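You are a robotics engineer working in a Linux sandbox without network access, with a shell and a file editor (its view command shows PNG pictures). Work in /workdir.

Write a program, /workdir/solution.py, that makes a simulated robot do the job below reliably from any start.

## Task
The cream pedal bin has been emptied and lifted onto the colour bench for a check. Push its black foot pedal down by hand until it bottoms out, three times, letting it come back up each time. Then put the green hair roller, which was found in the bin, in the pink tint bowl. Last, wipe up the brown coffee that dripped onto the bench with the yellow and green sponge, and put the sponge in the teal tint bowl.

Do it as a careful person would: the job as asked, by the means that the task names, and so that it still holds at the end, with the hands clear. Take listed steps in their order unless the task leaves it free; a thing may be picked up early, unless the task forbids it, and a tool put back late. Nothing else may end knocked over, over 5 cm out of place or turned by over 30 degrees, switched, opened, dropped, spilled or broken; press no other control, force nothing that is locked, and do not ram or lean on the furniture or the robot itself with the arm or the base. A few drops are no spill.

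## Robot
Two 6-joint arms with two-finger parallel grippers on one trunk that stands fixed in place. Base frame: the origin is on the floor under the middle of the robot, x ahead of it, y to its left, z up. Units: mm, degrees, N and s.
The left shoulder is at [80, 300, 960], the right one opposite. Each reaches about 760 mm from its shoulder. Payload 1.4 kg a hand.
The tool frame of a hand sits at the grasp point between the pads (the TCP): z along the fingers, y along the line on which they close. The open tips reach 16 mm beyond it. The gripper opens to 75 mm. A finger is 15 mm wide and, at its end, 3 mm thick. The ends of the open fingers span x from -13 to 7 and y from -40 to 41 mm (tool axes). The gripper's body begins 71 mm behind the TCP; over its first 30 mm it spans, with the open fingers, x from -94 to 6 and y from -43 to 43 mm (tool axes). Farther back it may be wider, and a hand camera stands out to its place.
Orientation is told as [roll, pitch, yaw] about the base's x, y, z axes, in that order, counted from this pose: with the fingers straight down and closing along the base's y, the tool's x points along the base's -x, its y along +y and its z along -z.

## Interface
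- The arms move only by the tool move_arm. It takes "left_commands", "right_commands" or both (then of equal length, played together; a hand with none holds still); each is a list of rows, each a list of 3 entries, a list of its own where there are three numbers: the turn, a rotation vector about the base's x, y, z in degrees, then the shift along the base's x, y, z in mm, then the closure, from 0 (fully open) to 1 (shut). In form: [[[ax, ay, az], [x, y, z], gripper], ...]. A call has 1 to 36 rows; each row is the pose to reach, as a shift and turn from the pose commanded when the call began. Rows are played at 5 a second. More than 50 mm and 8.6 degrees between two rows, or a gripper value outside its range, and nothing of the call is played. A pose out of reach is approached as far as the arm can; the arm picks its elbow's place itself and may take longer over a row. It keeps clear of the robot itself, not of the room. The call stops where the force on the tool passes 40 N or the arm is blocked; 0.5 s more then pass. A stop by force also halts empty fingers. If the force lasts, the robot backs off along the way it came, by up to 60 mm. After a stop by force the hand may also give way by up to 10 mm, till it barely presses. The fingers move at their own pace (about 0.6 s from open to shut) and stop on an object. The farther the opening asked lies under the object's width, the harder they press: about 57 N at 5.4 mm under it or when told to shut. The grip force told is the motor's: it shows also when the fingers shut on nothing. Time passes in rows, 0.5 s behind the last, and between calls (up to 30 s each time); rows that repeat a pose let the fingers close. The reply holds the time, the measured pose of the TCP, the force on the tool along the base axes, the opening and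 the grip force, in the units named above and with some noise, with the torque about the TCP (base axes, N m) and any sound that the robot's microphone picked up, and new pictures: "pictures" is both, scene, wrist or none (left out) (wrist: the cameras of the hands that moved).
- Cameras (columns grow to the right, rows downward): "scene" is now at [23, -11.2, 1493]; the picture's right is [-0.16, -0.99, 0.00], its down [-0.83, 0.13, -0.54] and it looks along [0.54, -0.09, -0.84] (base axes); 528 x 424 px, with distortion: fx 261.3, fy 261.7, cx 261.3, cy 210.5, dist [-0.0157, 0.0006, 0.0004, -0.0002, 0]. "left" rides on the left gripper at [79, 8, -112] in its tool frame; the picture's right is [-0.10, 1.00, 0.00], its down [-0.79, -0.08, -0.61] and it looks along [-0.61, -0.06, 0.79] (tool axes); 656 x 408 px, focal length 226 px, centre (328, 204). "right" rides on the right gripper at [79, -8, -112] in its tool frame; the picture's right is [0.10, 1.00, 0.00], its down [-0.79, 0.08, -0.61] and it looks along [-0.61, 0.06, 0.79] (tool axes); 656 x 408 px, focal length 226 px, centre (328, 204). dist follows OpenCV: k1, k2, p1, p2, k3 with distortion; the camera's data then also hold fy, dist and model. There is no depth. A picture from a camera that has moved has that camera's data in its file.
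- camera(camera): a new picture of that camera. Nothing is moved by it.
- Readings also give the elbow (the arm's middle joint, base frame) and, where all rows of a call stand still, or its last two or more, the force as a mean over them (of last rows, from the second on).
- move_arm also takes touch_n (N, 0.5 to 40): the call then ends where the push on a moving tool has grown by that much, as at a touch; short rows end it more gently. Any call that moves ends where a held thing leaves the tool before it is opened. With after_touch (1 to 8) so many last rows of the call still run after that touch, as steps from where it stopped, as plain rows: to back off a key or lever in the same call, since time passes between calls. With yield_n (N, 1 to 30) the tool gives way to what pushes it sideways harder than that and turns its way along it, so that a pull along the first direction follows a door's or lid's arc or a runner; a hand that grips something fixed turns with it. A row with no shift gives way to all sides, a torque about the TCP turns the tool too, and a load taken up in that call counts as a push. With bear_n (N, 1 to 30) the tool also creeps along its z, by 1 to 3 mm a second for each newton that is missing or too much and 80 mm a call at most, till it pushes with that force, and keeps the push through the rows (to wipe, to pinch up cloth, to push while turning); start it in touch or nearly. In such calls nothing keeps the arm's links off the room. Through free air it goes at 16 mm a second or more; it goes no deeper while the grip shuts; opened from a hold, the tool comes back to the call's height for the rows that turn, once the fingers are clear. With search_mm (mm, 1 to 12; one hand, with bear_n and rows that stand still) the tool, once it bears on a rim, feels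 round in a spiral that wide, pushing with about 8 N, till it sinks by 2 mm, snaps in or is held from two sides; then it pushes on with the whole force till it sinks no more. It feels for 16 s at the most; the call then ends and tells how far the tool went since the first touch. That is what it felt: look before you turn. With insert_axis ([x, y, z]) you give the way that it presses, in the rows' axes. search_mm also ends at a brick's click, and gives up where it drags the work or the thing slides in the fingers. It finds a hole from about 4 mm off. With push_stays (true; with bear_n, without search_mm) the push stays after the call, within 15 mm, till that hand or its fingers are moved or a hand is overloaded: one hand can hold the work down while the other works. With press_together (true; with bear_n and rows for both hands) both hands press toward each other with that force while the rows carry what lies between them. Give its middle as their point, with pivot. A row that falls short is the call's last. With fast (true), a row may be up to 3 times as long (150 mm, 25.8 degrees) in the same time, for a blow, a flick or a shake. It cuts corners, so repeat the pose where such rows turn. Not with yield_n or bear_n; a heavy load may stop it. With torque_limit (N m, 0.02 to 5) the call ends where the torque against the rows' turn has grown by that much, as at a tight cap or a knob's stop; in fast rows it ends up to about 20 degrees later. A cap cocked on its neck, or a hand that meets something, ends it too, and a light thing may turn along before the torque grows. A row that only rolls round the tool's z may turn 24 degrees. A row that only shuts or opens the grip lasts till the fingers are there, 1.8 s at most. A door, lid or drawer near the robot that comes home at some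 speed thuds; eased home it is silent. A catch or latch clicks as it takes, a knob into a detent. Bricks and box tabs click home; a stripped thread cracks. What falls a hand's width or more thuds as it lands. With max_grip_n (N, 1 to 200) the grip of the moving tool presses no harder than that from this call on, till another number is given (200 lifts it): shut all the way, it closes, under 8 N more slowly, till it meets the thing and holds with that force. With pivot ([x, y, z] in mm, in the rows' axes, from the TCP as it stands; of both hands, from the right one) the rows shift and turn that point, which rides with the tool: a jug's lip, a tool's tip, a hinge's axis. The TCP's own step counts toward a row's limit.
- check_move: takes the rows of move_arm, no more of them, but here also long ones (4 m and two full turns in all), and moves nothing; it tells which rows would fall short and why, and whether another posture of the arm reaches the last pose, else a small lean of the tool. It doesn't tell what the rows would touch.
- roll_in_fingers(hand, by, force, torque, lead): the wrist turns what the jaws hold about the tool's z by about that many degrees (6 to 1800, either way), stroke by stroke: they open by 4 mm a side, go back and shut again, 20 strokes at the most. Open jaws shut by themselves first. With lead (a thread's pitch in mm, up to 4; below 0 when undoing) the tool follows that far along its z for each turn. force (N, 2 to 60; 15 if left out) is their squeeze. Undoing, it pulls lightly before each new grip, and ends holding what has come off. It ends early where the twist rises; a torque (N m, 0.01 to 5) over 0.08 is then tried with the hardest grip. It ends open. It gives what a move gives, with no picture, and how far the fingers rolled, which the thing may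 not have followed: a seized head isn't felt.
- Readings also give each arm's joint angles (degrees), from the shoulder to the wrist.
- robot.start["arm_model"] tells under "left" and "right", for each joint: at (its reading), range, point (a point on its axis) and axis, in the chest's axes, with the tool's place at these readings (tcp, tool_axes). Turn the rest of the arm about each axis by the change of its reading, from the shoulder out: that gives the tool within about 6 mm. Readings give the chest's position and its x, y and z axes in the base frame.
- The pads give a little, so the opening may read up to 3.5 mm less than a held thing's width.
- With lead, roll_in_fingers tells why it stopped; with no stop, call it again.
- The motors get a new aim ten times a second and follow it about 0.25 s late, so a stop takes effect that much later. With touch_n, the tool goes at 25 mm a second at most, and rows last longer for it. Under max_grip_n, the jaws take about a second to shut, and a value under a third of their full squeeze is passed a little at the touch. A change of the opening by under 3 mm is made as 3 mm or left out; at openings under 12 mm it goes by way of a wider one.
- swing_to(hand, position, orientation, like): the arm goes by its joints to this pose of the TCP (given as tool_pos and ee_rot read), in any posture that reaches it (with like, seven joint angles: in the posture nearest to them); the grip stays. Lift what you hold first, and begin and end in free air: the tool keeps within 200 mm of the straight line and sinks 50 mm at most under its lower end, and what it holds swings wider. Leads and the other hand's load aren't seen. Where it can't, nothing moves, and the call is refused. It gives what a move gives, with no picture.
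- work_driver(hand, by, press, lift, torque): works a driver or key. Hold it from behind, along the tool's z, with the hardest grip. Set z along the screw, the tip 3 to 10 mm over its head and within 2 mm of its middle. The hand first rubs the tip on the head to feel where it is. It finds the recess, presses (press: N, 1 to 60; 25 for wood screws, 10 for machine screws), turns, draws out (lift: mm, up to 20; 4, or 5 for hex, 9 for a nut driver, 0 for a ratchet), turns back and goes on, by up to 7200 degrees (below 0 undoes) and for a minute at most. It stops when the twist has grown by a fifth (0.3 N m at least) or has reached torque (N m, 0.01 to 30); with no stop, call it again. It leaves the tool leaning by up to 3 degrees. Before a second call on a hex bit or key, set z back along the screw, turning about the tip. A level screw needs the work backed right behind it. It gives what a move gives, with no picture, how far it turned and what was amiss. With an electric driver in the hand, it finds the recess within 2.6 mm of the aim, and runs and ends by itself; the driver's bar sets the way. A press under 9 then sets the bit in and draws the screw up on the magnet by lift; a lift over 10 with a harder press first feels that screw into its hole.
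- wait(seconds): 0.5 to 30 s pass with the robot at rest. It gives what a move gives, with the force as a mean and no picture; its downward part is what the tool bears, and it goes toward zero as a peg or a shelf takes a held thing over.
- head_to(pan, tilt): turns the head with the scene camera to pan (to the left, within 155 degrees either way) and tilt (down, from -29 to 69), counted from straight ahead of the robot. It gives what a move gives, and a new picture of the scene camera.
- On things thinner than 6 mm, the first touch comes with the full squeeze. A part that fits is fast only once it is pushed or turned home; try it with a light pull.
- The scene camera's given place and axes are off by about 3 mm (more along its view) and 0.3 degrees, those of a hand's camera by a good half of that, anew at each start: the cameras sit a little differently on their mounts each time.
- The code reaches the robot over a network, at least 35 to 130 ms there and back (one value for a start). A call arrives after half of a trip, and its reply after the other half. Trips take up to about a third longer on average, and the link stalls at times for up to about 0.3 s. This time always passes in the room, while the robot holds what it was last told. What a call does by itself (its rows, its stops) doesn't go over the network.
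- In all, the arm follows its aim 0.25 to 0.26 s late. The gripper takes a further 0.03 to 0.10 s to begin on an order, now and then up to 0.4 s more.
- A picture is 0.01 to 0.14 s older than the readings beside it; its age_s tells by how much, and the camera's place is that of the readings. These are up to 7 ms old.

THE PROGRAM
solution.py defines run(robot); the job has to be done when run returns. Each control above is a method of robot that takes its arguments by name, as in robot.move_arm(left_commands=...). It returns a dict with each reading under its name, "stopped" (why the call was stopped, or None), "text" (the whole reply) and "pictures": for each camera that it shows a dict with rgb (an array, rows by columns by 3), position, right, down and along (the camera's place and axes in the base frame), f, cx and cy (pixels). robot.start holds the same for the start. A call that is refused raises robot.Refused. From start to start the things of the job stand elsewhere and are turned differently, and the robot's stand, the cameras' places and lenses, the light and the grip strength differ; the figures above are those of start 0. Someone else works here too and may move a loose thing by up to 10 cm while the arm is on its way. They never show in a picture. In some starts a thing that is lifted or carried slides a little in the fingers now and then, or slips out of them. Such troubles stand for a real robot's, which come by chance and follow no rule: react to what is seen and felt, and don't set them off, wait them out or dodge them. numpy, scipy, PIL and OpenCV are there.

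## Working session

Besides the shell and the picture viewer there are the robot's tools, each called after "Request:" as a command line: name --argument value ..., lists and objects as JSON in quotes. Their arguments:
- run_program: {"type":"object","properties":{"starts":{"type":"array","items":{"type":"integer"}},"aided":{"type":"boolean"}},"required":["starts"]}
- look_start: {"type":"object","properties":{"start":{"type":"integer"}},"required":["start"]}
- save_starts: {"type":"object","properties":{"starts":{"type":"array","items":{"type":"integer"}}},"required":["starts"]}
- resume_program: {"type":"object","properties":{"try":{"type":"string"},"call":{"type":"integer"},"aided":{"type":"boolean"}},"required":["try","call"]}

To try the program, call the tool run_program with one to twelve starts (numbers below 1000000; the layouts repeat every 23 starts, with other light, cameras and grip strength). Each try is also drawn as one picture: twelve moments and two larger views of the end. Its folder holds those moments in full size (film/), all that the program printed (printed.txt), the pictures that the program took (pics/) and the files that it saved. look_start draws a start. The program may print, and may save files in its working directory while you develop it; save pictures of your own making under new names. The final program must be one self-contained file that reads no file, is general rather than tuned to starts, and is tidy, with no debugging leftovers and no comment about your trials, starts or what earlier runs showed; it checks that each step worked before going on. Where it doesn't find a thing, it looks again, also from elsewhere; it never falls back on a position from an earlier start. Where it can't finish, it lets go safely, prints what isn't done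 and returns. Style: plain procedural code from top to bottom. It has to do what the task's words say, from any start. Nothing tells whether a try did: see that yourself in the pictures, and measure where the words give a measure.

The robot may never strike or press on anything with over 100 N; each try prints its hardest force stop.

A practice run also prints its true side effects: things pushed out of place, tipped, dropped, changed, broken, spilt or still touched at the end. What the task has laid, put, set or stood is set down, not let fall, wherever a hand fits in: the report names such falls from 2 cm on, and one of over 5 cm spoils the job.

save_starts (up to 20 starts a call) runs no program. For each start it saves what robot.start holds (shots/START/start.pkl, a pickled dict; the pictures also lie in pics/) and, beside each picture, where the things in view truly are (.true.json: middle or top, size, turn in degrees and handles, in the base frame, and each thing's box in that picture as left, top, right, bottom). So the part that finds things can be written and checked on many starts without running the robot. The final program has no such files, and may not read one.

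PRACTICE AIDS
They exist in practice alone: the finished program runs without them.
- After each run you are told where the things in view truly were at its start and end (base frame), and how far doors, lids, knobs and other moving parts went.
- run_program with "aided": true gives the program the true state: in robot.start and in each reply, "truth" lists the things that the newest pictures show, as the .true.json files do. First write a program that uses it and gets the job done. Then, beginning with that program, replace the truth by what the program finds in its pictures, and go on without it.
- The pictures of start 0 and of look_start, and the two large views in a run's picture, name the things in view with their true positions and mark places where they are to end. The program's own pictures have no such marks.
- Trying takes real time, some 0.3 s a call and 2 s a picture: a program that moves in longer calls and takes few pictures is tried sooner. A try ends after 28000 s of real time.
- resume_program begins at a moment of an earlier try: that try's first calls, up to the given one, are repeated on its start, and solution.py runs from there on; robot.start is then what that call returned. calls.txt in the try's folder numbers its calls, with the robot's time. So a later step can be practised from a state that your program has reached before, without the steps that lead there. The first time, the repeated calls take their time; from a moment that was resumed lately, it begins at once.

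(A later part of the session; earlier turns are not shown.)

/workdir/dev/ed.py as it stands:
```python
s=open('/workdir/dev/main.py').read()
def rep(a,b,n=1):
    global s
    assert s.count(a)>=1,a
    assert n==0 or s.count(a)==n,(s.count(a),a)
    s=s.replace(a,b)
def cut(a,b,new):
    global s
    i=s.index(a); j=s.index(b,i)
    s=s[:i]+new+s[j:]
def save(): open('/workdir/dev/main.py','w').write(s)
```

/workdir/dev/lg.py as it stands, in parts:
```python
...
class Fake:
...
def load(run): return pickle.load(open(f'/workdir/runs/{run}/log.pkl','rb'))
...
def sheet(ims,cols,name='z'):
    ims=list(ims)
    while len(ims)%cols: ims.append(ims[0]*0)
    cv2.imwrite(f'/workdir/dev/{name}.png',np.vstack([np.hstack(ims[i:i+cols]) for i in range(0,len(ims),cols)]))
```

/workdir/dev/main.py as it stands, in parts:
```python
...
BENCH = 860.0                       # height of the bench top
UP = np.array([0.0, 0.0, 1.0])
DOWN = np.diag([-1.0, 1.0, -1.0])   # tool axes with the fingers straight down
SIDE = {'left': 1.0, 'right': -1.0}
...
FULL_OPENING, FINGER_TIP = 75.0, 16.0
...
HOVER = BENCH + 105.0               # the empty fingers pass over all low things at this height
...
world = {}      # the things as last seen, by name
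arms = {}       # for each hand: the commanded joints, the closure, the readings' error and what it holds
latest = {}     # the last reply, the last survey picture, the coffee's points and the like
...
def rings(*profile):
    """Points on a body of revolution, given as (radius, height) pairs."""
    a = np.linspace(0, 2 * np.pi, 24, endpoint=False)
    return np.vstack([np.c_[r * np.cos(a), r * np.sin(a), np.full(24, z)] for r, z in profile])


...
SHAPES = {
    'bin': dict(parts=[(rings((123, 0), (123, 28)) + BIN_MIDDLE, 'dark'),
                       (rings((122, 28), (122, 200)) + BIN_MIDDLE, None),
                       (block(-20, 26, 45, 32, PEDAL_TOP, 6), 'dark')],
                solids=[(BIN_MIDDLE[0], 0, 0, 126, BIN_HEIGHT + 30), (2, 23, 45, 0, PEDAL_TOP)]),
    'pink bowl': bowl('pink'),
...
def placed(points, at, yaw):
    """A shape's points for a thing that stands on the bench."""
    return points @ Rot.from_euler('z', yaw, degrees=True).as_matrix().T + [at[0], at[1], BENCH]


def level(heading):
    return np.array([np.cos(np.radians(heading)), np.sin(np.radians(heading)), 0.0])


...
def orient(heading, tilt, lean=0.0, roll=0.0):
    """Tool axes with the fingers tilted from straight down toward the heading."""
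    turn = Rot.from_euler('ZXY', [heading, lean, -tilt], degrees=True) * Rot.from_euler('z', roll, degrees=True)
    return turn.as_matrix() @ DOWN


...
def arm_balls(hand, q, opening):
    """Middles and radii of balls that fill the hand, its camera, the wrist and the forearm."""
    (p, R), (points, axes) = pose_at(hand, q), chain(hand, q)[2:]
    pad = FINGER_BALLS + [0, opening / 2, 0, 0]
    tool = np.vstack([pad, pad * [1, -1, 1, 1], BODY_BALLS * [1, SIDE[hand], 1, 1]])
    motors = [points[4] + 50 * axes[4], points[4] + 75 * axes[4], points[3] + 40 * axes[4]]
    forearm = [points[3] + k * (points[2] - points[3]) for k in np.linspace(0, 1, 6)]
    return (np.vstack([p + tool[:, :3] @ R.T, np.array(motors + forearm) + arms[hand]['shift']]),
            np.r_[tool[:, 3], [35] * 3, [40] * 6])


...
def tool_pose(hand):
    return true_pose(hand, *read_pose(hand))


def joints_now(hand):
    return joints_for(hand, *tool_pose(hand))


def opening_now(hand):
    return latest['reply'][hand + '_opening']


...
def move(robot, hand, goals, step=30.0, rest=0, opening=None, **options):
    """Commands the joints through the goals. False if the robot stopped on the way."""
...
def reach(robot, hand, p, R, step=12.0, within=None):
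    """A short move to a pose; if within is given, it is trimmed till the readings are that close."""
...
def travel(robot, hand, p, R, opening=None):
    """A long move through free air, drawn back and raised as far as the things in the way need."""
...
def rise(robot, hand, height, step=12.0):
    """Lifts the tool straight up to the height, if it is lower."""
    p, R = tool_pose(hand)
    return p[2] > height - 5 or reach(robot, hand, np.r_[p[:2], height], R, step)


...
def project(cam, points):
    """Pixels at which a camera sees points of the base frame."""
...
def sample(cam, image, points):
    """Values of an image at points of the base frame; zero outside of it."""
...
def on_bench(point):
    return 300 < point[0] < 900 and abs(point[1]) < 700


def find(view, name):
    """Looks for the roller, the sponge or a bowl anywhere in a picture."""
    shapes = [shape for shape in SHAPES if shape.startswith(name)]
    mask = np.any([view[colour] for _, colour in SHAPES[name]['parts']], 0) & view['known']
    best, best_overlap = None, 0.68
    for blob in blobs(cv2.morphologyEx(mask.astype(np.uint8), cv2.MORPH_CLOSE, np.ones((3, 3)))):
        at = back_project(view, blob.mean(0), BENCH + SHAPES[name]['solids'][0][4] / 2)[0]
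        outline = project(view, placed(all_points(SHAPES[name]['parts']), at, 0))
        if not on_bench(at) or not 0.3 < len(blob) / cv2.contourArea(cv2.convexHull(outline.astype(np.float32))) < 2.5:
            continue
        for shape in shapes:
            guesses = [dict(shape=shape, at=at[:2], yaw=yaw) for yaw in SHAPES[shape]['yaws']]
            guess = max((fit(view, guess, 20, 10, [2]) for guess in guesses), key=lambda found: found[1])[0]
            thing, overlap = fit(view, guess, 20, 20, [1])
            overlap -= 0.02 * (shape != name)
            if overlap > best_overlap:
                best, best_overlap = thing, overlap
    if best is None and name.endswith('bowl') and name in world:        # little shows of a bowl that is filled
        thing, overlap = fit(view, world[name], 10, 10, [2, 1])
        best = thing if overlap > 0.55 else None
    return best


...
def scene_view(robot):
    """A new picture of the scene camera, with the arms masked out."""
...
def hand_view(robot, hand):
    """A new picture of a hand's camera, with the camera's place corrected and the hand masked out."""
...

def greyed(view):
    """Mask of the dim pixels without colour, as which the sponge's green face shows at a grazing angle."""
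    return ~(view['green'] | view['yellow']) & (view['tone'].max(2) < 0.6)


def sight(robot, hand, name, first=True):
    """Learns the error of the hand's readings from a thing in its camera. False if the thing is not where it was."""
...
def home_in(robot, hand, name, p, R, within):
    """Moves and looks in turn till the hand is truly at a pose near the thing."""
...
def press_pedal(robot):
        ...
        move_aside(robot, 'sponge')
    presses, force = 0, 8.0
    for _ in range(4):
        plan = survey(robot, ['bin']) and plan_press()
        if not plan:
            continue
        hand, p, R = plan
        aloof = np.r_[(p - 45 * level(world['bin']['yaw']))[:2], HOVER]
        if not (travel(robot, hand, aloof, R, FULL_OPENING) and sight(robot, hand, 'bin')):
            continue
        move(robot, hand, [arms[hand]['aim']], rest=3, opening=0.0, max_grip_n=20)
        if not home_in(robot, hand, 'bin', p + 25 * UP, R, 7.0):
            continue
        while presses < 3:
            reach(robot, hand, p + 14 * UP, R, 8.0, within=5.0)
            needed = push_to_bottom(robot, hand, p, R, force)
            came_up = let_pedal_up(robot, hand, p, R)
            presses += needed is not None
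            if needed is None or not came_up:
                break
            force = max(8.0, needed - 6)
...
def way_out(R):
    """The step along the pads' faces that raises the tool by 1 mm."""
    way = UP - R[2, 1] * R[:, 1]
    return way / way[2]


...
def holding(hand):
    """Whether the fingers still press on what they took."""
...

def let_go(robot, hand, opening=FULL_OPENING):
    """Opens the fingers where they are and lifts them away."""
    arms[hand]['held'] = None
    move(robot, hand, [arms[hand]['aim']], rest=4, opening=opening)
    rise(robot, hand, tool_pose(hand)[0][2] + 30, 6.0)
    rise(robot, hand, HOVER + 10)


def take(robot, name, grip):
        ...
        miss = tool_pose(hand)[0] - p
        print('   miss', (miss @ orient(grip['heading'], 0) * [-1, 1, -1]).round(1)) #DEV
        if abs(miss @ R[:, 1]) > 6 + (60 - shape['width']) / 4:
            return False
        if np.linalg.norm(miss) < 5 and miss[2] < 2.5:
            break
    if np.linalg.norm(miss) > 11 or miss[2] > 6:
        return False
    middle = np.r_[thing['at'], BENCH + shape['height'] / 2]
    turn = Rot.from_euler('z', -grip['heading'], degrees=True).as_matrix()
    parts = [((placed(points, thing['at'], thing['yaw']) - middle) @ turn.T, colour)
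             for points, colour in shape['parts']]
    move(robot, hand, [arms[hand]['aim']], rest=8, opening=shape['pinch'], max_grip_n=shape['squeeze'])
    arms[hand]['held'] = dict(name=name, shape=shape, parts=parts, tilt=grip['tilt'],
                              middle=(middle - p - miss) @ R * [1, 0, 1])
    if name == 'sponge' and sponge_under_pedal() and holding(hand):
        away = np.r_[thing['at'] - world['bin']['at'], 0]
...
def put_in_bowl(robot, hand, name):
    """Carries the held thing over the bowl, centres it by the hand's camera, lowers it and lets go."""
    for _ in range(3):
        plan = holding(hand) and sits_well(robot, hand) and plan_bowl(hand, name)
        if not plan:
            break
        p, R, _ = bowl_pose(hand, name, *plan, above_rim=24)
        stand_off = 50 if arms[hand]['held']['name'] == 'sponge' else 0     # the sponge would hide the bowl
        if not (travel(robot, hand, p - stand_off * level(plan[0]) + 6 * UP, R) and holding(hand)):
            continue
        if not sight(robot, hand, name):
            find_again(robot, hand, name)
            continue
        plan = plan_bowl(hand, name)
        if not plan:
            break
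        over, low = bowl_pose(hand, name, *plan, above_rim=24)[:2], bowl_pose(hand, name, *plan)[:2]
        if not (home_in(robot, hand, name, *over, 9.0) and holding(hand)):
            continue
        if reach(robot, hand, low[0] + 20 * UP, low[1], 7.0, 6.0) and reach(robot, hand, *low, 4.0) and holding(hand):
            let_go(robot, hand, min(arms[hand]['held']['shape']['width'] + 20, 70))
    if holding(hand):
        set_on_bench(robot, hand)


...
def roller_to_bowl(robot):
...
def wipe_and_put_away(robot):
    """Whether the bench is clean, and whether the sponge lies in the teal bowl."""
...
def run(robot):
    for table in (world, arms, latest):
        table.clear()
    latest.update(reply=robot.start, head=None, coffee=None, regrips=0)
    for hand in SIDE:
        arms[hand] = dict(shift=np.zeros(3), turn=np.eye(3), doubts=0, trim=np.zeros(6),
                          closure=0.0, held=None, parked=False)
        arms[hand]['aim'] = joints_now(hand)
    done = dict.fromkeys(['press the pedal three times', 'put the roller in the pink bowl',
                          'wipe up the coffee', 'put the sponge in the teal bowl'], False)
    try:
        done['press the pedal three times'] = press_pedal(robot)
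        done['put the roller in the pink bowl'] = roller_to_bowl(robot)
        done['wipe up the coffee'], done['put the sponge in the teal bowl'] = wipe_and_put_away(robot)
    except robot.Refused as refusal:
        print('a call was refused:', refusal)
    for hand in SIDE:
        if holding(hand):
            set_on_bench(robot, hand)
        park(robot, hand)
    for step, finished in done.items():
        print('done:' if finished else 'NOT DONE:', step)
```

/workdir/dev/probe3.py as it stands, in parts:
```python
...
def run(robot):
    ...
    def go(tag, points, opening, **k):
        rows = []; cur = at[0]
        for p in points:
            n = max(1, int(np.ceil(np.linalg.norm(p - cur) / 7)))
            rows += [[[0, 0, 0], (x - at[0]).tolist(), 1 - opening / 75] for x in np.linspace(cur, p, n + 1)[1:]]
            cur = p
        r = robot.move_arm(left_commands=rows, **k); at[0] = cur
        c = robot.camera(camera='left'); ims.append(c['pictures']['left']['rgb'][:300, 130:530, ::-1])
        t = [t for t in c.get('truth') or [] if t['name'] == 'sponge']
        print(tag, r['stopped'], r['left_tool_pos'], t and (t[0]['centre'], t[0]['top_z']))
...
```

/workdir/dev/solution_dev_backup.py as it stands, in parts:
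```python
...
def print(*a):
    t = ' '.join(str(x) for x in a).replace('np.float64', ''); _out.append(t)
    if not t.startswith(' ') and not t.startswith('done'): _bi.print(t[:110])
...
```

Request:
resume_program --try "019_start111" --call 109 --aided true

```text
start 111: the program ran to its end; ended at 241 s after 15 calls; force stops 0; side effects: none; picture: runs/026_start111/film.png
truly, at the start (base frame, mm): pedal middle [511.0, 54.0, 899.0], turned to -0.0 degrees (shut 0.0, open 6.0); hair roller middle [469.0, 4.0, 887.0], turned 165.0 degrees; tint bowl middle [515.0, -229.0, 888.0], turned -4.0 degrees; sponge middle [421.0, 234.0, 876.0]; tint bowl middle [672.0, 261.0, 888.0], turned -90.0 degrees; middle right top colour drawer middle [547.0, -368.0, 660.0], slid to 0.0 (shut 0.0, open 352.0); tint brush middle [465.0, 589.0, 863.0], turned 0.0 degrees; tint bowl middle [672.0, 441.0, 888.0], turned -90.0 degrees; tint brush middle [465.0, 659.0, 863.0], turned 0.0 degrees; kitchen scale tare button middle [624.0, 564.0, 879.0], slid to -0.0 (shut 0.0, open 2.0); pedal bin middle [661.0, 54.0, 1032.0], turned -90.0 degrees; hair tress middle [744.0, -272.0, 863.0], its own corners [[615.0, -229.0, 863.0], [613.0, -304.0, 863.0], [873.0, -309.0, 863.0], [874.0, -234.0, 863.0]], 100% lying open; middle left colour door middle [388.0, 227.0, 458.0], turned to 0.0 degrees (shut 0.0, open 100.0); hair tress middle [744.0, -372.0, 863.0], its own corners [[615.0, -329.0, 863.0], [613.0, -404.0, 863.0], [873.0, -409.0, 863.0], [874.0, -334.0, 864.0]], 100% lying open
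truly, at the end (base frame, mm): pedal middle [511.0, 54.0, 899.0], turned to -0.0 degrees (shut 0.0, open 6.0); hair roller middle [504.0, -227.0, 891.0], turned 136.0 degrees; tint bowl middle [515.0, -229.0, 888.0], turned -4.0 degrees; sponge middle [672.0, 279.0, 898.0]; tint bowl middle [672.0, 261.0, 888.0], turned -90.0 degrees; tint bowl middle [672.0, 441.0, 888.0], turned -90.0 degrees; 30 vol developer bottle middle [880.0, 269.0, 966.0], turned -90.0 degrees; 30 vol developer pump middle [854.0, 269.0, 1105.0], slid to -0.0 (shut 0.0, open 13.0); pedal bin middle [661.0, 54.0, 1032.0], turned -90.0 degrees; 20 vol developer bottle middle [880.0, 399.0, 966.0], turned -90.0 degrees; 20 vol developer pump middle [854.0, 399.0, 1105.0], slid to -0.0 (shut 0.0, open 13.0); wringer crank middle [749.0, 550.0, 1069.0], turned to 0.0 degrees (shut 0.0, open 360.0); pedal bin lid middle [660.0, 54.0, 1223.0], turned to -0.0 degrees (shut 0.0, open 94.0); colour cream tube middle [730.0, 610.0, 1080.0], turned -90.0 degrees; kitchen scale middle [710.0, 619.0, 869.0], turned -90.0 degrees; foil dispenser lid middle [947.0, 30.0, 970.0], turned to -0.0 degrees (shut 0.0, open 100.0)
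truly, parts that move: pedal turns from 0 (shut) to 6 (open) degrees: -0 at the start, -0 to 6.5 on the way, -0 at the end; middle right top colour drawer slides from 0 (shut) to 352 (open) mm: 0 at the start, 0 to 0 on the way, 0 at the end; kitchen scale tare button slides from 0 (shut) to 2 (open) mm: -0 at the start, -0 to -0 on the way, -0 at the end; middle left colour door turns from 0 (shut) to 100 (open) degrees: 0 at the start, 0 to 0 on the way, 0 at the end; pedal bin lid turns from 0 (shut) to 94 (open) degrees: -0 at the start, -0 to 29.6 on the way, -0 at the end; 30 vol developer pump slides from 0 (shut) to 13 (open) mm: -0 at the start, -0 to -0 on the way, -0 at the end; wringer crank turns from 0 (shut) to 360 (open) degrees: 0 at the start, 0 to 0 on the way, 0 at the end; 20 vol developer pump slides from 0 (shut) to 13 (open) mm: -0 at the start, -0 to -0 on the way, -0 at the end
start [674.7, 276.4, 908.2] [0.1, -39.9, -0.6] 70.3 [-0.2, 0.1, -0.6] ([672.0, 279.0, 899.0], 915.0)
wait [674.7, 276.4, 908.2] [0.1, -39.9, -0.6] 70.3 [-0.1, 0.0, -0.9] ([672.0, 279.0, 899.0], 915.0)
up [677.5, 275.5, 928.9] [0.2, -41.1, -0.8] 70.3 [-8.4, 1.2, -2.0] ([672.0, 279.0, 898.0], 915.0)
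up [677.9, 275.2, 947.6] [0.2, -41.8, -0.8] 70.3 [-2.4, 0.6, -0.2] ([672.0, 279.0, 898.0], 915.0)
up [677.4, 276.7, 959.0] [0.2, -42.2, -0.7] 70.3 [-1.3, -0.3, 0.0] ([672.0, 279.0, 898.0], 915.0)
up [676.4, 277.9, 969.9] [0.2, -42.4, -0.6] 70.3 [-3.5, 1.3, -1.0] ([672.0, 279.0, 898.0], 915.0)
up [674.9, 276.4, 975.9] [0.2, -42.5, -0.8] 70.3 [-0.9, 0.9, -0.6] ([672.0, 279.0, 898.0], 915.0)
up [672.2, 276.7, 974.4] [0.2, -41.8, -0.8] 70.3 [-1.2, 0.4, -1.1] ([672.0, 279.0, 898.0], 915.0)
```

```bash
cd /workdir && cp dev/final_v1.py solution.py && python -c "
import cv2,numpy as np
a=cv2.imread('runs/025_start110/sheet.png'); b=cv2.imread('runs/026_start111/sheet.png')
cv2.imwrite('dev/z.png',cv2.resize(np.vstack([a,b]),None,fx=.8,fy=.8,interpolation=cv2.INTER_AREA))"
```

```text
(no output)
```

View /workdir/dev/z.png

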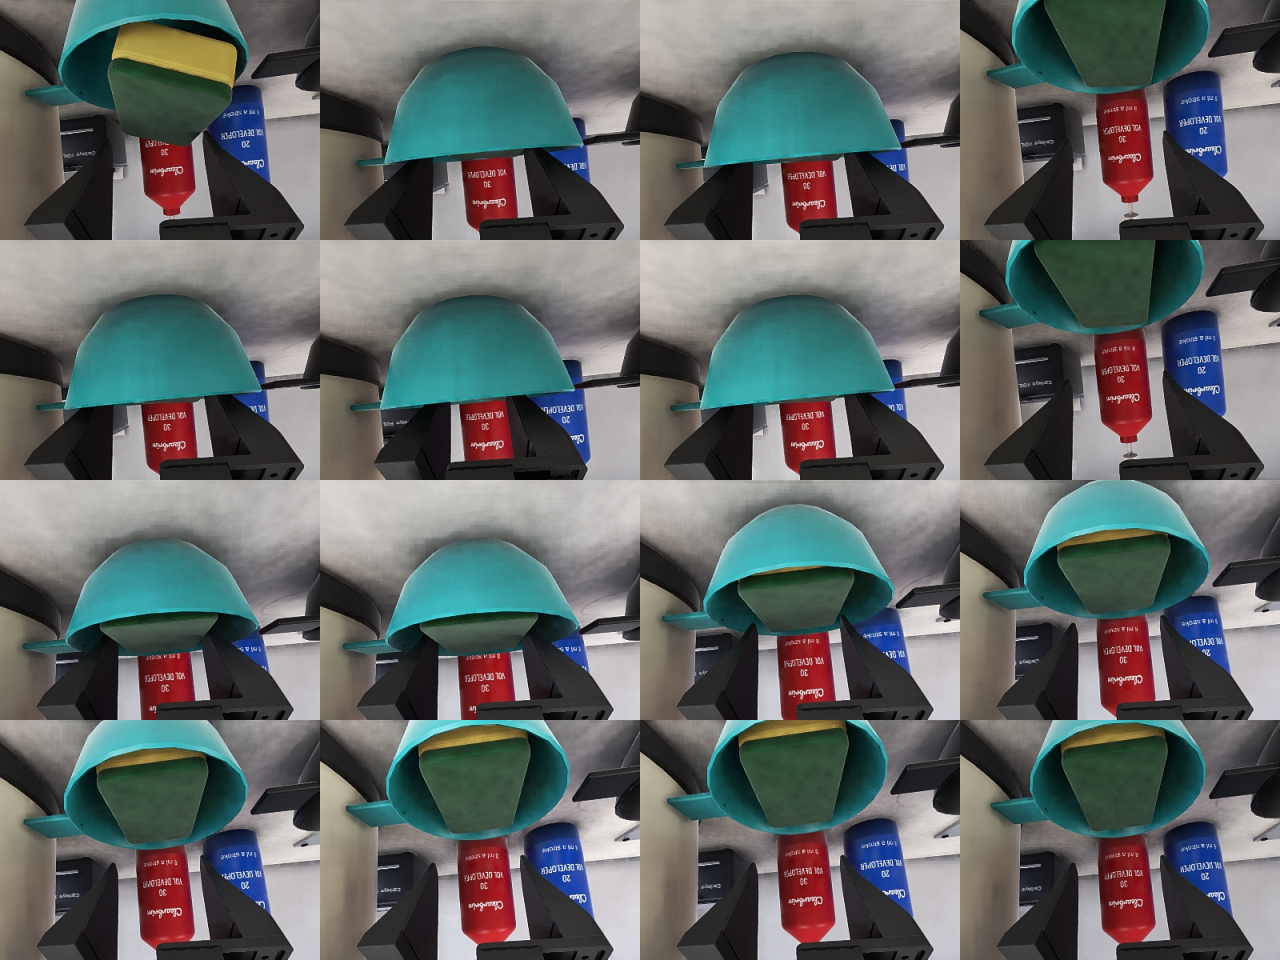

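View /workdir/runs/019_start104/film.png

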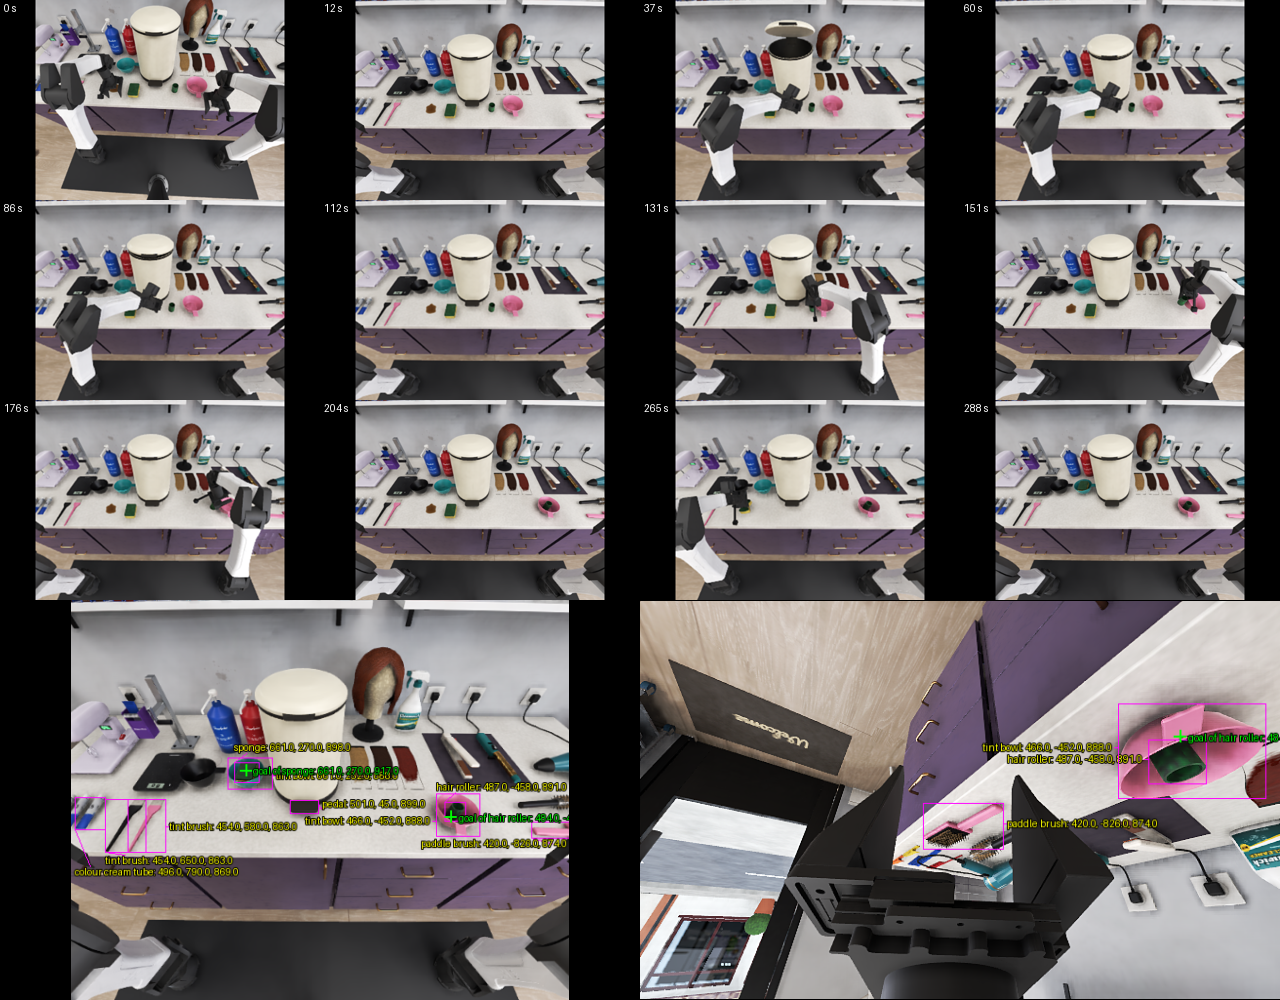

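```bash
cd /workdir && ls runs/019_start104/pics | grep png | tr '\n' ' '; echo; ls runs/019_start109/pics | grep png | tr '\n' ' '; echo;  sed -n '48,110p' runs/019_start104/calls.txt | sed 's/move_arm/m/;s/camera/C/;s/ s / /' | tr '\n' ';'
```

```text
000_left.png 000_right.png 000_scene.png 006_scene.png 007_scene.png 008_scene.png 011_left.png 015_left.png 018_left.png 035_scene.png 049_scene.png 064_scene.png 069_scene.png 072_right.png 074_right.png 076_right.png 078_right.png 082_right.png 083_right.png 085_right.png 088_scene.png 089_right.png 091_right.png 093_scene.png 094_right.png 096_right.png 098_scene.png 112_scene.png 114_right.png 116_right.png 119_right.png 122_right.png 125_right.png 126_right.png 129_right.png 131_right.png 139_scene.png 140_scene.png 142_left.png 144_left.png 146_left.png 148_left.png 152_left.png 169_scene.png 170_left.png 172_left.png 174_left.png 183_scene.png 
000_left.png 000_right.png 000_scene.png 006_scene.png 007_scene.png 008_scene.png 011_right.png 015_right.png 033_scene.png 047_scene.png 061_scene.png 066_scene.png 069_right.png 071_right.png 073_right.png 076_right.png 080_right.png 081_right.png 083_right.png 085_right.png 094_scene.png 095_scene.png 097_right.png 101_scene.png 103_right.png 105_right.png 108_right.png 111_scene.png 113_right.png 115_right.png 118_right.png 120_right.png 122_right.png 126_right.png 135_scene.png 137_left.png 140_left.png 142_left.png 146_left.png 149_left.png 169_scene.png 170_left.png 172_left.png 174_left.png 183_scene.png 
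48 97.0 m;49 103.7 m;50 104.9 m;51 104.9 C;52 106.3 m;53 107.0 m;54 112.4 m;55 112.5 C;56 118.6 m;57 118.7 C;58 120.1 m;59 120.1 C;60 122.5 m;61 122.6 C;62 123.6 m;63 123.7 C;64 130.9 m;65 132.9 m;66 133.0 C;67 133.1 C;68 135.5 m;69 135.6 C;70 138.5 m;71 138.6 C;72 138.7 C;73 141.5 m;74 141.6 C;75 144.5 m;76 144.6 C;77 144.7 C;78 147.5 m;79 147.6 C;80 150.5 m;81 150.6 C;82 152.4 m;83 154.4 m;84 155.2 m;85 155.9 m;86 156.7 m;87 158.7 m;88 160.5 m;89 162.1 m;90 163.8 m;91 164.6 m;92 167.6 m;93 167.6 C;94 172.7 m;95 172.8 C;96 174.2 m;97 174.3 C;98 176.5 m;99 176.5 C;100 177.4 m;101 178.1 m;102 178.2 C;103 183.0 m;104 185.0 m;105 185.0 C;106 185.1 C;107 188.8 m;108 188.8 C;109 189.7 m;110 189.9 C;
```

```bash
cd /workdir && cat > dev/pics.py <<'EOF'
import cv2,numpy as np,sys
run=sys.argv[1]; ims=[]
for n in sys.argv[2:]:
    im=cv2.imread(f'/workdir/runs/{run}/pics/{n}.png')
    if 'scene' in n: im=cv2.resize(im[110:314,200:528],None,fx=2,fy=2,interpolation=cv2.INTER_CUBIC)
    im=cv2.resize(im,(492,306),interpolation=cv2.INTER_AREA); cv2.putText(im,n,(3,18),0,.6,(0,255,255),2); ims.append(im)
while len(ims)%3: ims.append(ims[0]*0)
cv2.imwrite('/workdir/dev/z.png',np.vstack([np.hstack(ims[i:i+3]) for i in range(0,len(ims),3)]))
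EOF
python dev/pics.py 019_start104 069_scene 072_right 082_right 085_right 088_scene 089_right 091_right 093_scene 094_right 096_right 098_scene 112_scene
```

```text
(no output)
```

View /workdir/dev/z.png

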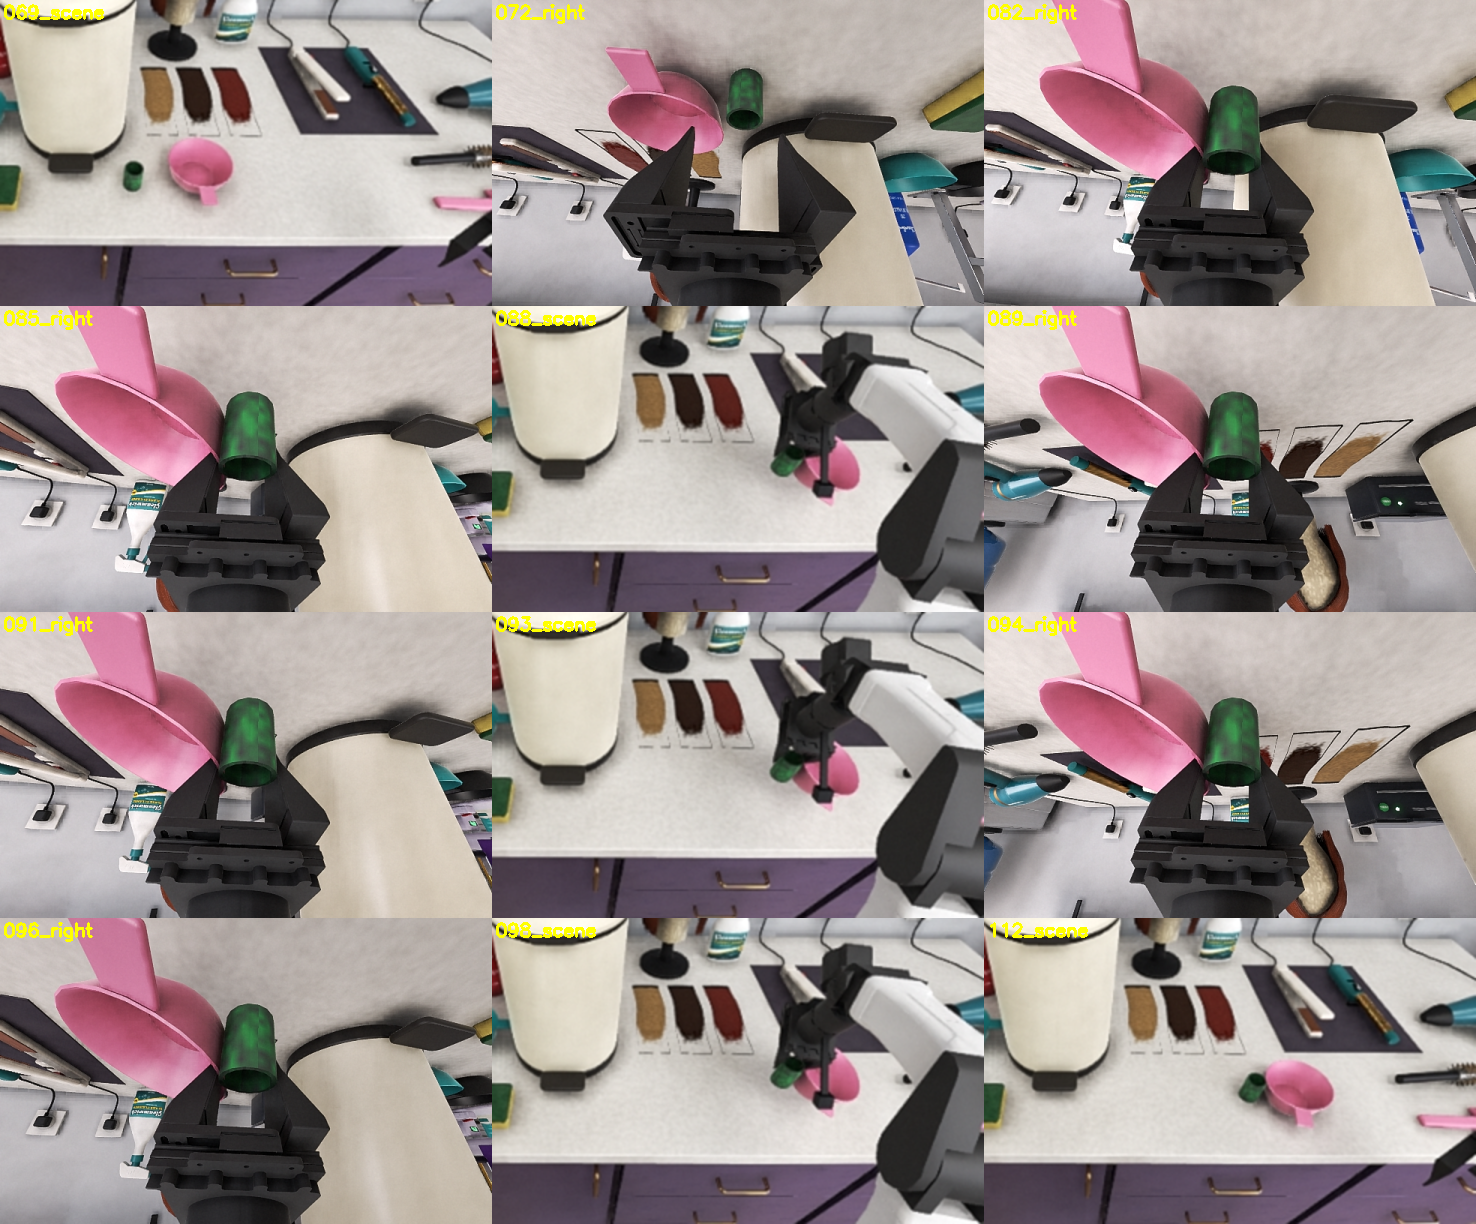

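```bash
cd /workdir && python dev/pics.py 019_start109 066_scene 069_right 076_right 080_right 083_right 085_right 094_scene 097_right 101_scene 111_scene 135_scene 183_scene
```

```text
(no output)
```

View /workdir/dev/z.png

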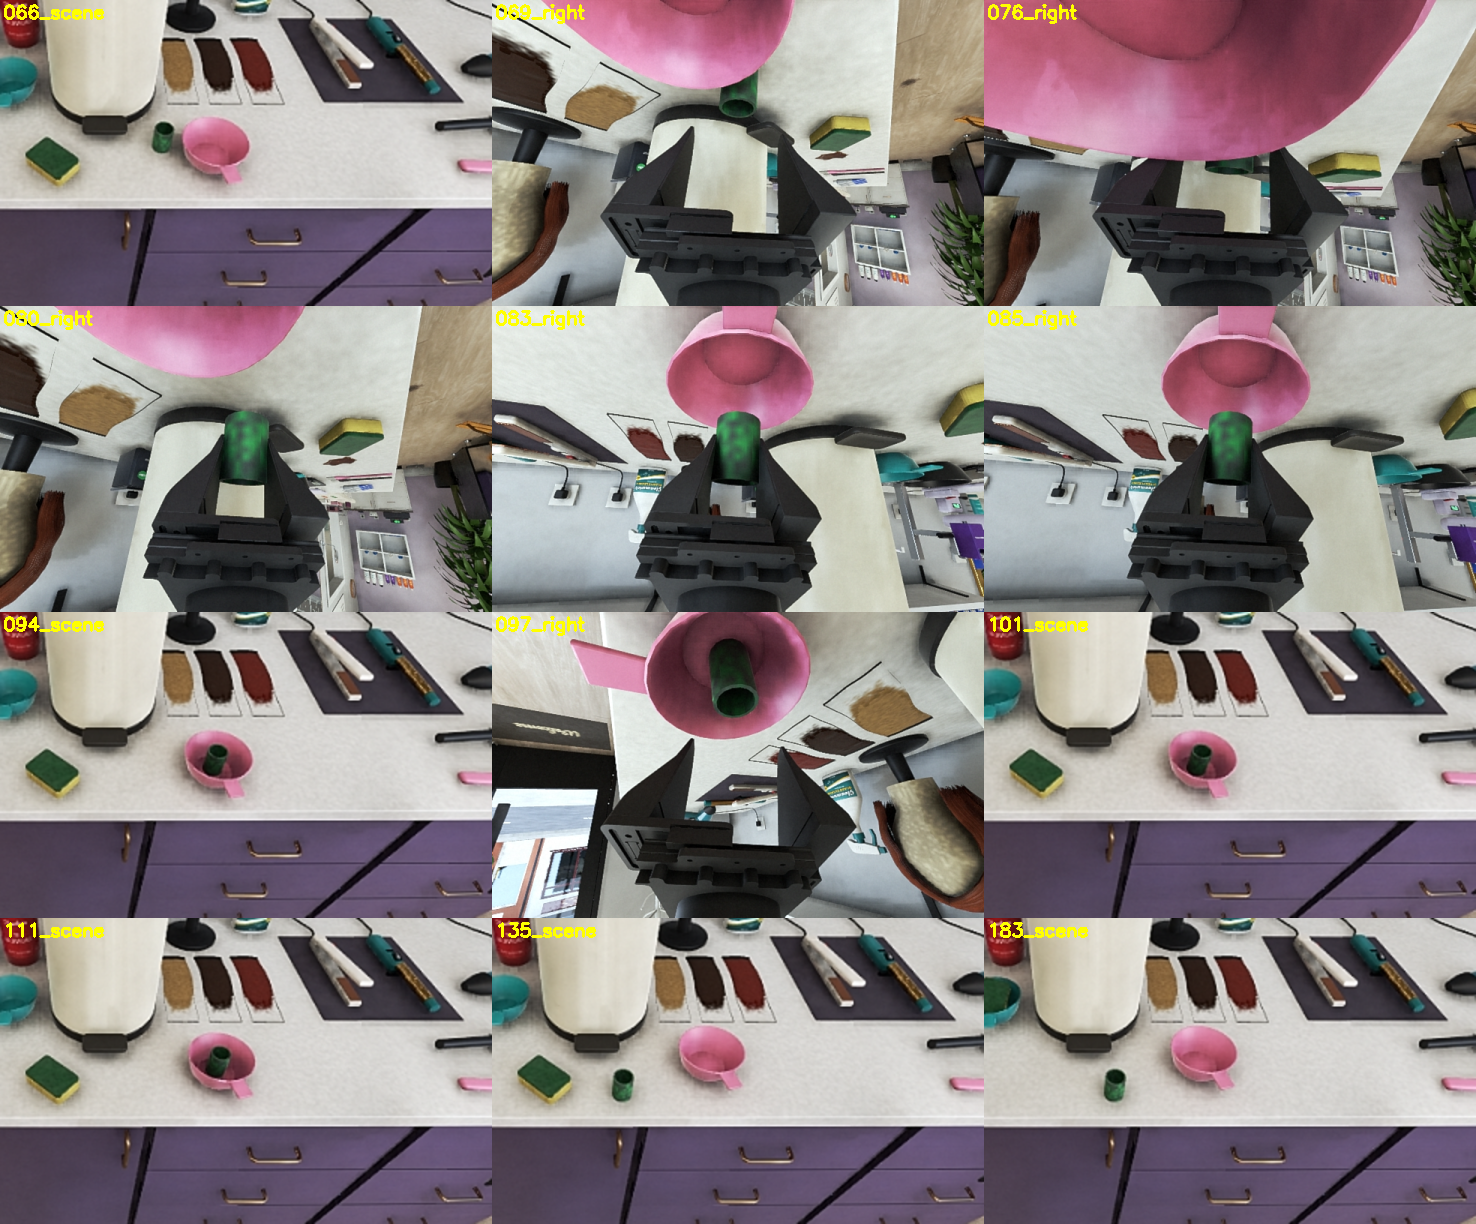

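```bash
cd /workdir && cp dev/main.py dev/main_v1.py && python - <<'EOF'
import sys; sys.path.insert(0,'dev')
from ed import *

# --- the sponge must show its yellow
rep('''        if not on_bench(at) or not 0.3 < len(blob) / cv2.contourArea(cv2.convexHull(outline.astype(np.float32))) < 2.5:
            continue
''','''        size = len(blob) / cv2.contourArea(cv2.convexHull(outline.astype(np.float32)))
        if not on_bench(at) or not 0.3 < size < 2.5 or view[colours[0]][blob[:, 1], blob[:, 0]].mean() < 0.08:
            continue
''')
rep('''    mask = np.any([view[colour] for _, colour in SHAPES[name]['parts']], 0) & view['known']
''','''    colours = [colour for _, colour in SHAPES[name]['parts']]       # the first must show: green alone is no sponge
    mask = np.any([view[colour] for colour in colours], 0) & view['known']
''')

# --- the upper arm is masked too
rep('''"""Middles and radii of balls that fill the hand, its camera, the wrist and the forearm."""''',
    '''"""Middles and radii of balls that fill the hand, its camera, the wrist and the arm."""''')
rep('''    forearm = [points[3] + k * (points[2] - points[3]) for k in np.linspace(0, 1, 6)]
    return (np.vstack([p + tool[:, :3] @ R.T, np.array(motors + forearm) + arms[hand]['shift']]),
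            np.r_[tool[:, 3], [35] * 3, [40] * 6])
''','''    links = [*np.linspace(points[3], points[2], 6), *np.linspace(points[2], points[1], 6)[1:4]]
    return (np.vstack([p + tool[:, :3] @ R.T, np.array(motors + links) + arms[hand]['shift']]),
            np.r_[tool[:, 3], [35] * 3, [40] * 9])
''')

# --- neighbours
rep('''def greyed(view):''','''def undisturbed(robot, hand):
    """Whether the things around the hand still stand as in the last survey, as far as they can be seen."""
    now, before = scene_view(robot), latest['survey']
    coloured = lambda view: view['green'] | view['yellow'] | view['teal'] | view['pink']
    outline = project(now, placed(rings((260, 0)), tool_pose(hand)[0], 0))
    around = cv2.fillConvexPoly(np.zeros(now['known'].shape, np.uint8), outline.astype(np.int32), 1)
    changed = (coloured(now) & before['bare'] | now['bare'] & coloured(before)) & now['known']
    print('   changed', cv2.erode(around * changed, np.ones((2, 2))).sum()) #DEV
    if cv2.erode(around * changed, np.ones((2, 2))).sum() > 15 * 2 ** latest['alarms']:
        print('something near the hand has been moved')
        latest['alarms'] += 1
        return False
    return True


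def greyed(view):''')
rep('''coffee=None, regrips=0)''','''coffee=None, regrips=0, alarms=0)''')
rep('''        if not (travel(robot, hand, aloof, R, FULL_OPENING) and sight(robot, hand, 'bin')):
''','''        if not (travel(robot, hand, aloof, R, FULL_OPENING) and undisturbed(robot, hand) and sight(robot, hand, 'bin')):
''')
rep('''        if not home_in(robot, hand, 'bin', p + 25 * UP, R, 7.0):
''','''        if not (home_in(robot, hand, 'bin', p + 25 * UP, R, 7.0) and undisturbed(robot, hand)):
''')

# --- release and taking
cut('''def let_go(robot''','''    middle = np.r_[thing['at'], BENCH + shape['height'] / 2]''','''def clinging(robot, hand):
    """The side (-1 or 1) of the finger at whose tip the sponge has caught; 0 if both are free."""
    view = hand_view(robot, hand)
    p, R = tool_pose(hand)
    foam = cv2.morphologyEx((view['green'] | view['yellow']).astype(np.uint8), cv2.MORPH_OPEN, np.ones((15, 15)))
    tips = p + np.array([[0, side * opening_now(hand) / 2, FINGER_TIP] for side in (-1, 1)]) @ R.T
    gaps = sample(view, cv2.distanceTransform(1 - foam, cv2.DIST_L2, 3), tips)
    print('   tip gaps', gaps.round()) #DEV
    return 0 if gaps.min() > 20 else (-1, 1)[gaps.argmin()]


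def let_go(robot, hand, opening=FULL_OPENING):
    """Opens the fingers and lifts them away; a finger that takes the sponge along goes back and steps aside."""
    arms[hand]['held'] = None
    move(robot, hand, [arms[hand]['aim']], rest=4, opening=opening)
    p, R = tool_pose(hand)
    for aside in (4, 6, 8, 0):
        rise(robot, hand, p[2] + 30, 6.0)
        rise(robot, hand, HOVER + 15)
        side = clinging(robot, hand)
        if not side or not aside:
            break
        print('the sponge clings to a finger')
        reach(robot, hand, p + 4 * UP, R, 7.0)
        reach(robot, hand, p + 4 * UP + side * aside * R[:, 1], R, 2.0)


def straddle(robot, name, grip):
    """Lowers the open fingers around the thing. Gives how far they stand off the planned grip; None if too far."""
    hand, p, R = grip['hand'], grip['p'], grip['R']
    for within in (None, 3.5, 2.5):
        if not (reach(robot, hand, p, R, 6.0, within) and sight(robot, hand, name, first=False)):
            return None
        miss = tool_pose(hand)[0] - p
        print('   miss', (miss @ orient(grip['heading'], 0) * [-1, 1, -1]).round(1)) #DEV
        if abs(miss @ R[:, 1]) > 6 + (60 - SHAPES[world[name]['shape']]['width']) / 4:
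            return None
        if np.linalg.norm(miss) < 5 and miss[2] < 2.5:
            break
    return miss if np.linalg.norm(miss) < 11 and miss[2] < 6 else None


def take(robot, name, grip):
    """Goes down on the thing, correcting by the hand's camera, grips it and lifts it."""
    hand, p, R, thing = grip['hand'], grip['p'], grip['R'], world[name]
    shape = SHAPES[thing['shape']]
    above = p + (BENCH + shape['height'] + 24 - p[2]) * way_out(R)
    if not (travel(robot, hand, np.r_[(p - 25 * level(grip['heading']))[:2], HOVER], R, FULL_OPENING)
            and undisturbed(robot, hand) and sight(robot, hand, name)
            and home_in(robot, hand, name, above, R, 5.5) and undisturbed(robot, hand)):
        return False
    miss = straddle(robot, name, grip)
    if miss is None:
        let_go(robot, hand)
        return False
''')
rep('''        if reach(robot, hand, low[0] + 20 * UP, low[1], 7.0, 6.0) and reach(robot, hand, *low, 4.0) and holding(hand):
            let_go(robot, hand, min(arms[hand]['held']['shape']['width'] + 20, 70))
''','''        if reach(robot, hand, low[0] + 20 * UP, low[1], 7.0, 4.5) and reach(robot, hand, *low, 4.0) and holding(hand):
            let_go(robot, hand, min(arms[hand]['held']['shape']['width'] + 20, FULL_OPENING))
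''')

# --- the roller is looked at again at the end
rep('''        done['put the roller in the pink bowl'] = roller_to_bowl(robot)
        done['wipe up the coffee'], done['put the sponge in the teal bowl'] = wipe_and_put_away(robot)
''','''        done['put the roller in the pink bowl'] = roller_to_bowl(robot)
        done['wipe up the coffee'], done['put the sponge in the teal bowl'] = wipe_and_put_away(robot)
        if done['put the roller in the pink bowl']:         # it has to be there still at the end
            done['put the roller in the pink bowl'] = roller_to_bowl(robot)
''')
save()
EOF
export OMP_NUM_THREADS=1; cat > dev/clingchk.py <<'EOF'
import sys; sys.path.insert(0,'dev')
from lg import *
import glob,json,os
A=np.array([[-0.10,1.0,0.0],[-0.79,-0.08,-0.61],[-0.61,-0.06,0.79]]); u,_,vt=np.linalg.svd(A); A=u@vt
def pic(f):
    c=json.load(open(f[:-4]+'.json')); c={k:(np.array(v) if isinstance(v,list) else v) for k,v in c.items()}
    c['rgb']=cv2.imread(f)[:,:,::-1].copy(); return c
for run,op in (('020_start110',70),('023_start110',70),('025_start110',75),('021_start110',70),('022_start110',70),('026_start111',70)):
    for f in sorted(glob.glob(f'runs/{run}/pics/*_left.png')):
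        c=pic(f); R=np.array([c['right'],c['down'],c['along']]).T@A; p=c['position']-R@[79,8,-112]
        if p[2]<950: continue
        e=Rot.from_matrix(R@DOWN).as_euler('xyz',degrees=True)
        M.latest['reply']={'left_tool_pos':p,'left_ee_rot':e,'left_opening':op}
        M.arms['left']=dict(shift=np.zeros(3),turn=np.eye(3))
        print(run,os.path.basename(f),round(p[2]),end=' '); M.clinging(Fake({'pictures':{'left':c}}),'left')
EOF
python dev/clingchk.py
```

```text
020_start110 158_left.png 970    tip gaps [25. 11.]
023_start110 163_left.png 955    tip gaps [18.  9.]
023_start110 165_left.png 957    tip gaps [17.  9.]
023_start110 167_left.png 964    tip gaps [23. 11.]
023_start110 169_left.png 963    tip gaps [22. 10.]
023_start110 171_left.png 972    tip gaps [19. 10.]
025_start110 160_left.png 970    tip gaps [26. 12.]
025_start110 166_left.png 986    tip gaps [83. 77.]
025_start110 175_left.png 985    tip gaps [80. 80.]
021_start110 165_left.png 954    tip gaps [33. 33.]
021_start110 167_left.png 964    tip gaps [44. 45.]
021_start110 169_left.png 977    tip gaps [58. 60.]
022_start110 164_left.png 954    tip gaps [34. 33.]
022_start110 166_left.png 964    tip gaps [45. 45.]
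022_start110 168_left.png 976    tip gaps [58. 60.]
022_start110 170_left.png 976    tip gaps [58. 60.]
026_start111 145_left.png 960    tip gaps [40. 38.]
026_start111 147_left.png 971    tip gaps [52. 50.]
026_start111 149_left.png 977    tip gaps [59. 57.]
026_start111 152_left.png 975    tip gaps [55. 53.]
```

```bash
cd /workdir && python - <<'EOF'
import sys; sys.path.insert(0,'dev')
from ed import *
rep("gaps.min() > 20 else","gaps.min() > 27 else")
save()
EOF
cat dev/main.py > solution.py && cat >> solution.py <<'EOF'


def run(robot):
    latest.update(reply=robot.start, head=None, coffee=None, regrips=0, alarms=0)
    for hand in SIDE:
        arms[hand] = dict(shift=np.zeros(3), turn=np.eye(3), doubts=0, trim=np.zeros(6), closure=1 - 70 / 75, held=None, parked=False)
        arms[hand]['aim'] = joints_now(hand)
    hand = 'left'
    p, R = np.array([674.7, 276.4, 908.2]), tool_pose(hand)[1]
    T = lambda: print(tool_pose(hand)[0], [t['centre'] for t in latest['reply'].get('truth') or [] if t['name'] == 'sponge'])
    move(robot, hand, [arms[hand]['aim']], rest=4, opening=75)
    for aside in (4, 6, 8, 0):
        rise(robot, hand, p[2] + 30, 6.0)
        rise(robot, hand, HOVER + 15)
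        side = clinging(robot, hand); T()
        if not side or not aside:
            break
        print('the sponge clings to a finger', side)
        reach(robot, hand, p + 4 * UP, R, 7.0); T()
        reach(robot, hand, p + 4 * UP + side * aside * R[:, 1], R, 2.0); T()
EOF
```

```text
(no output)
```

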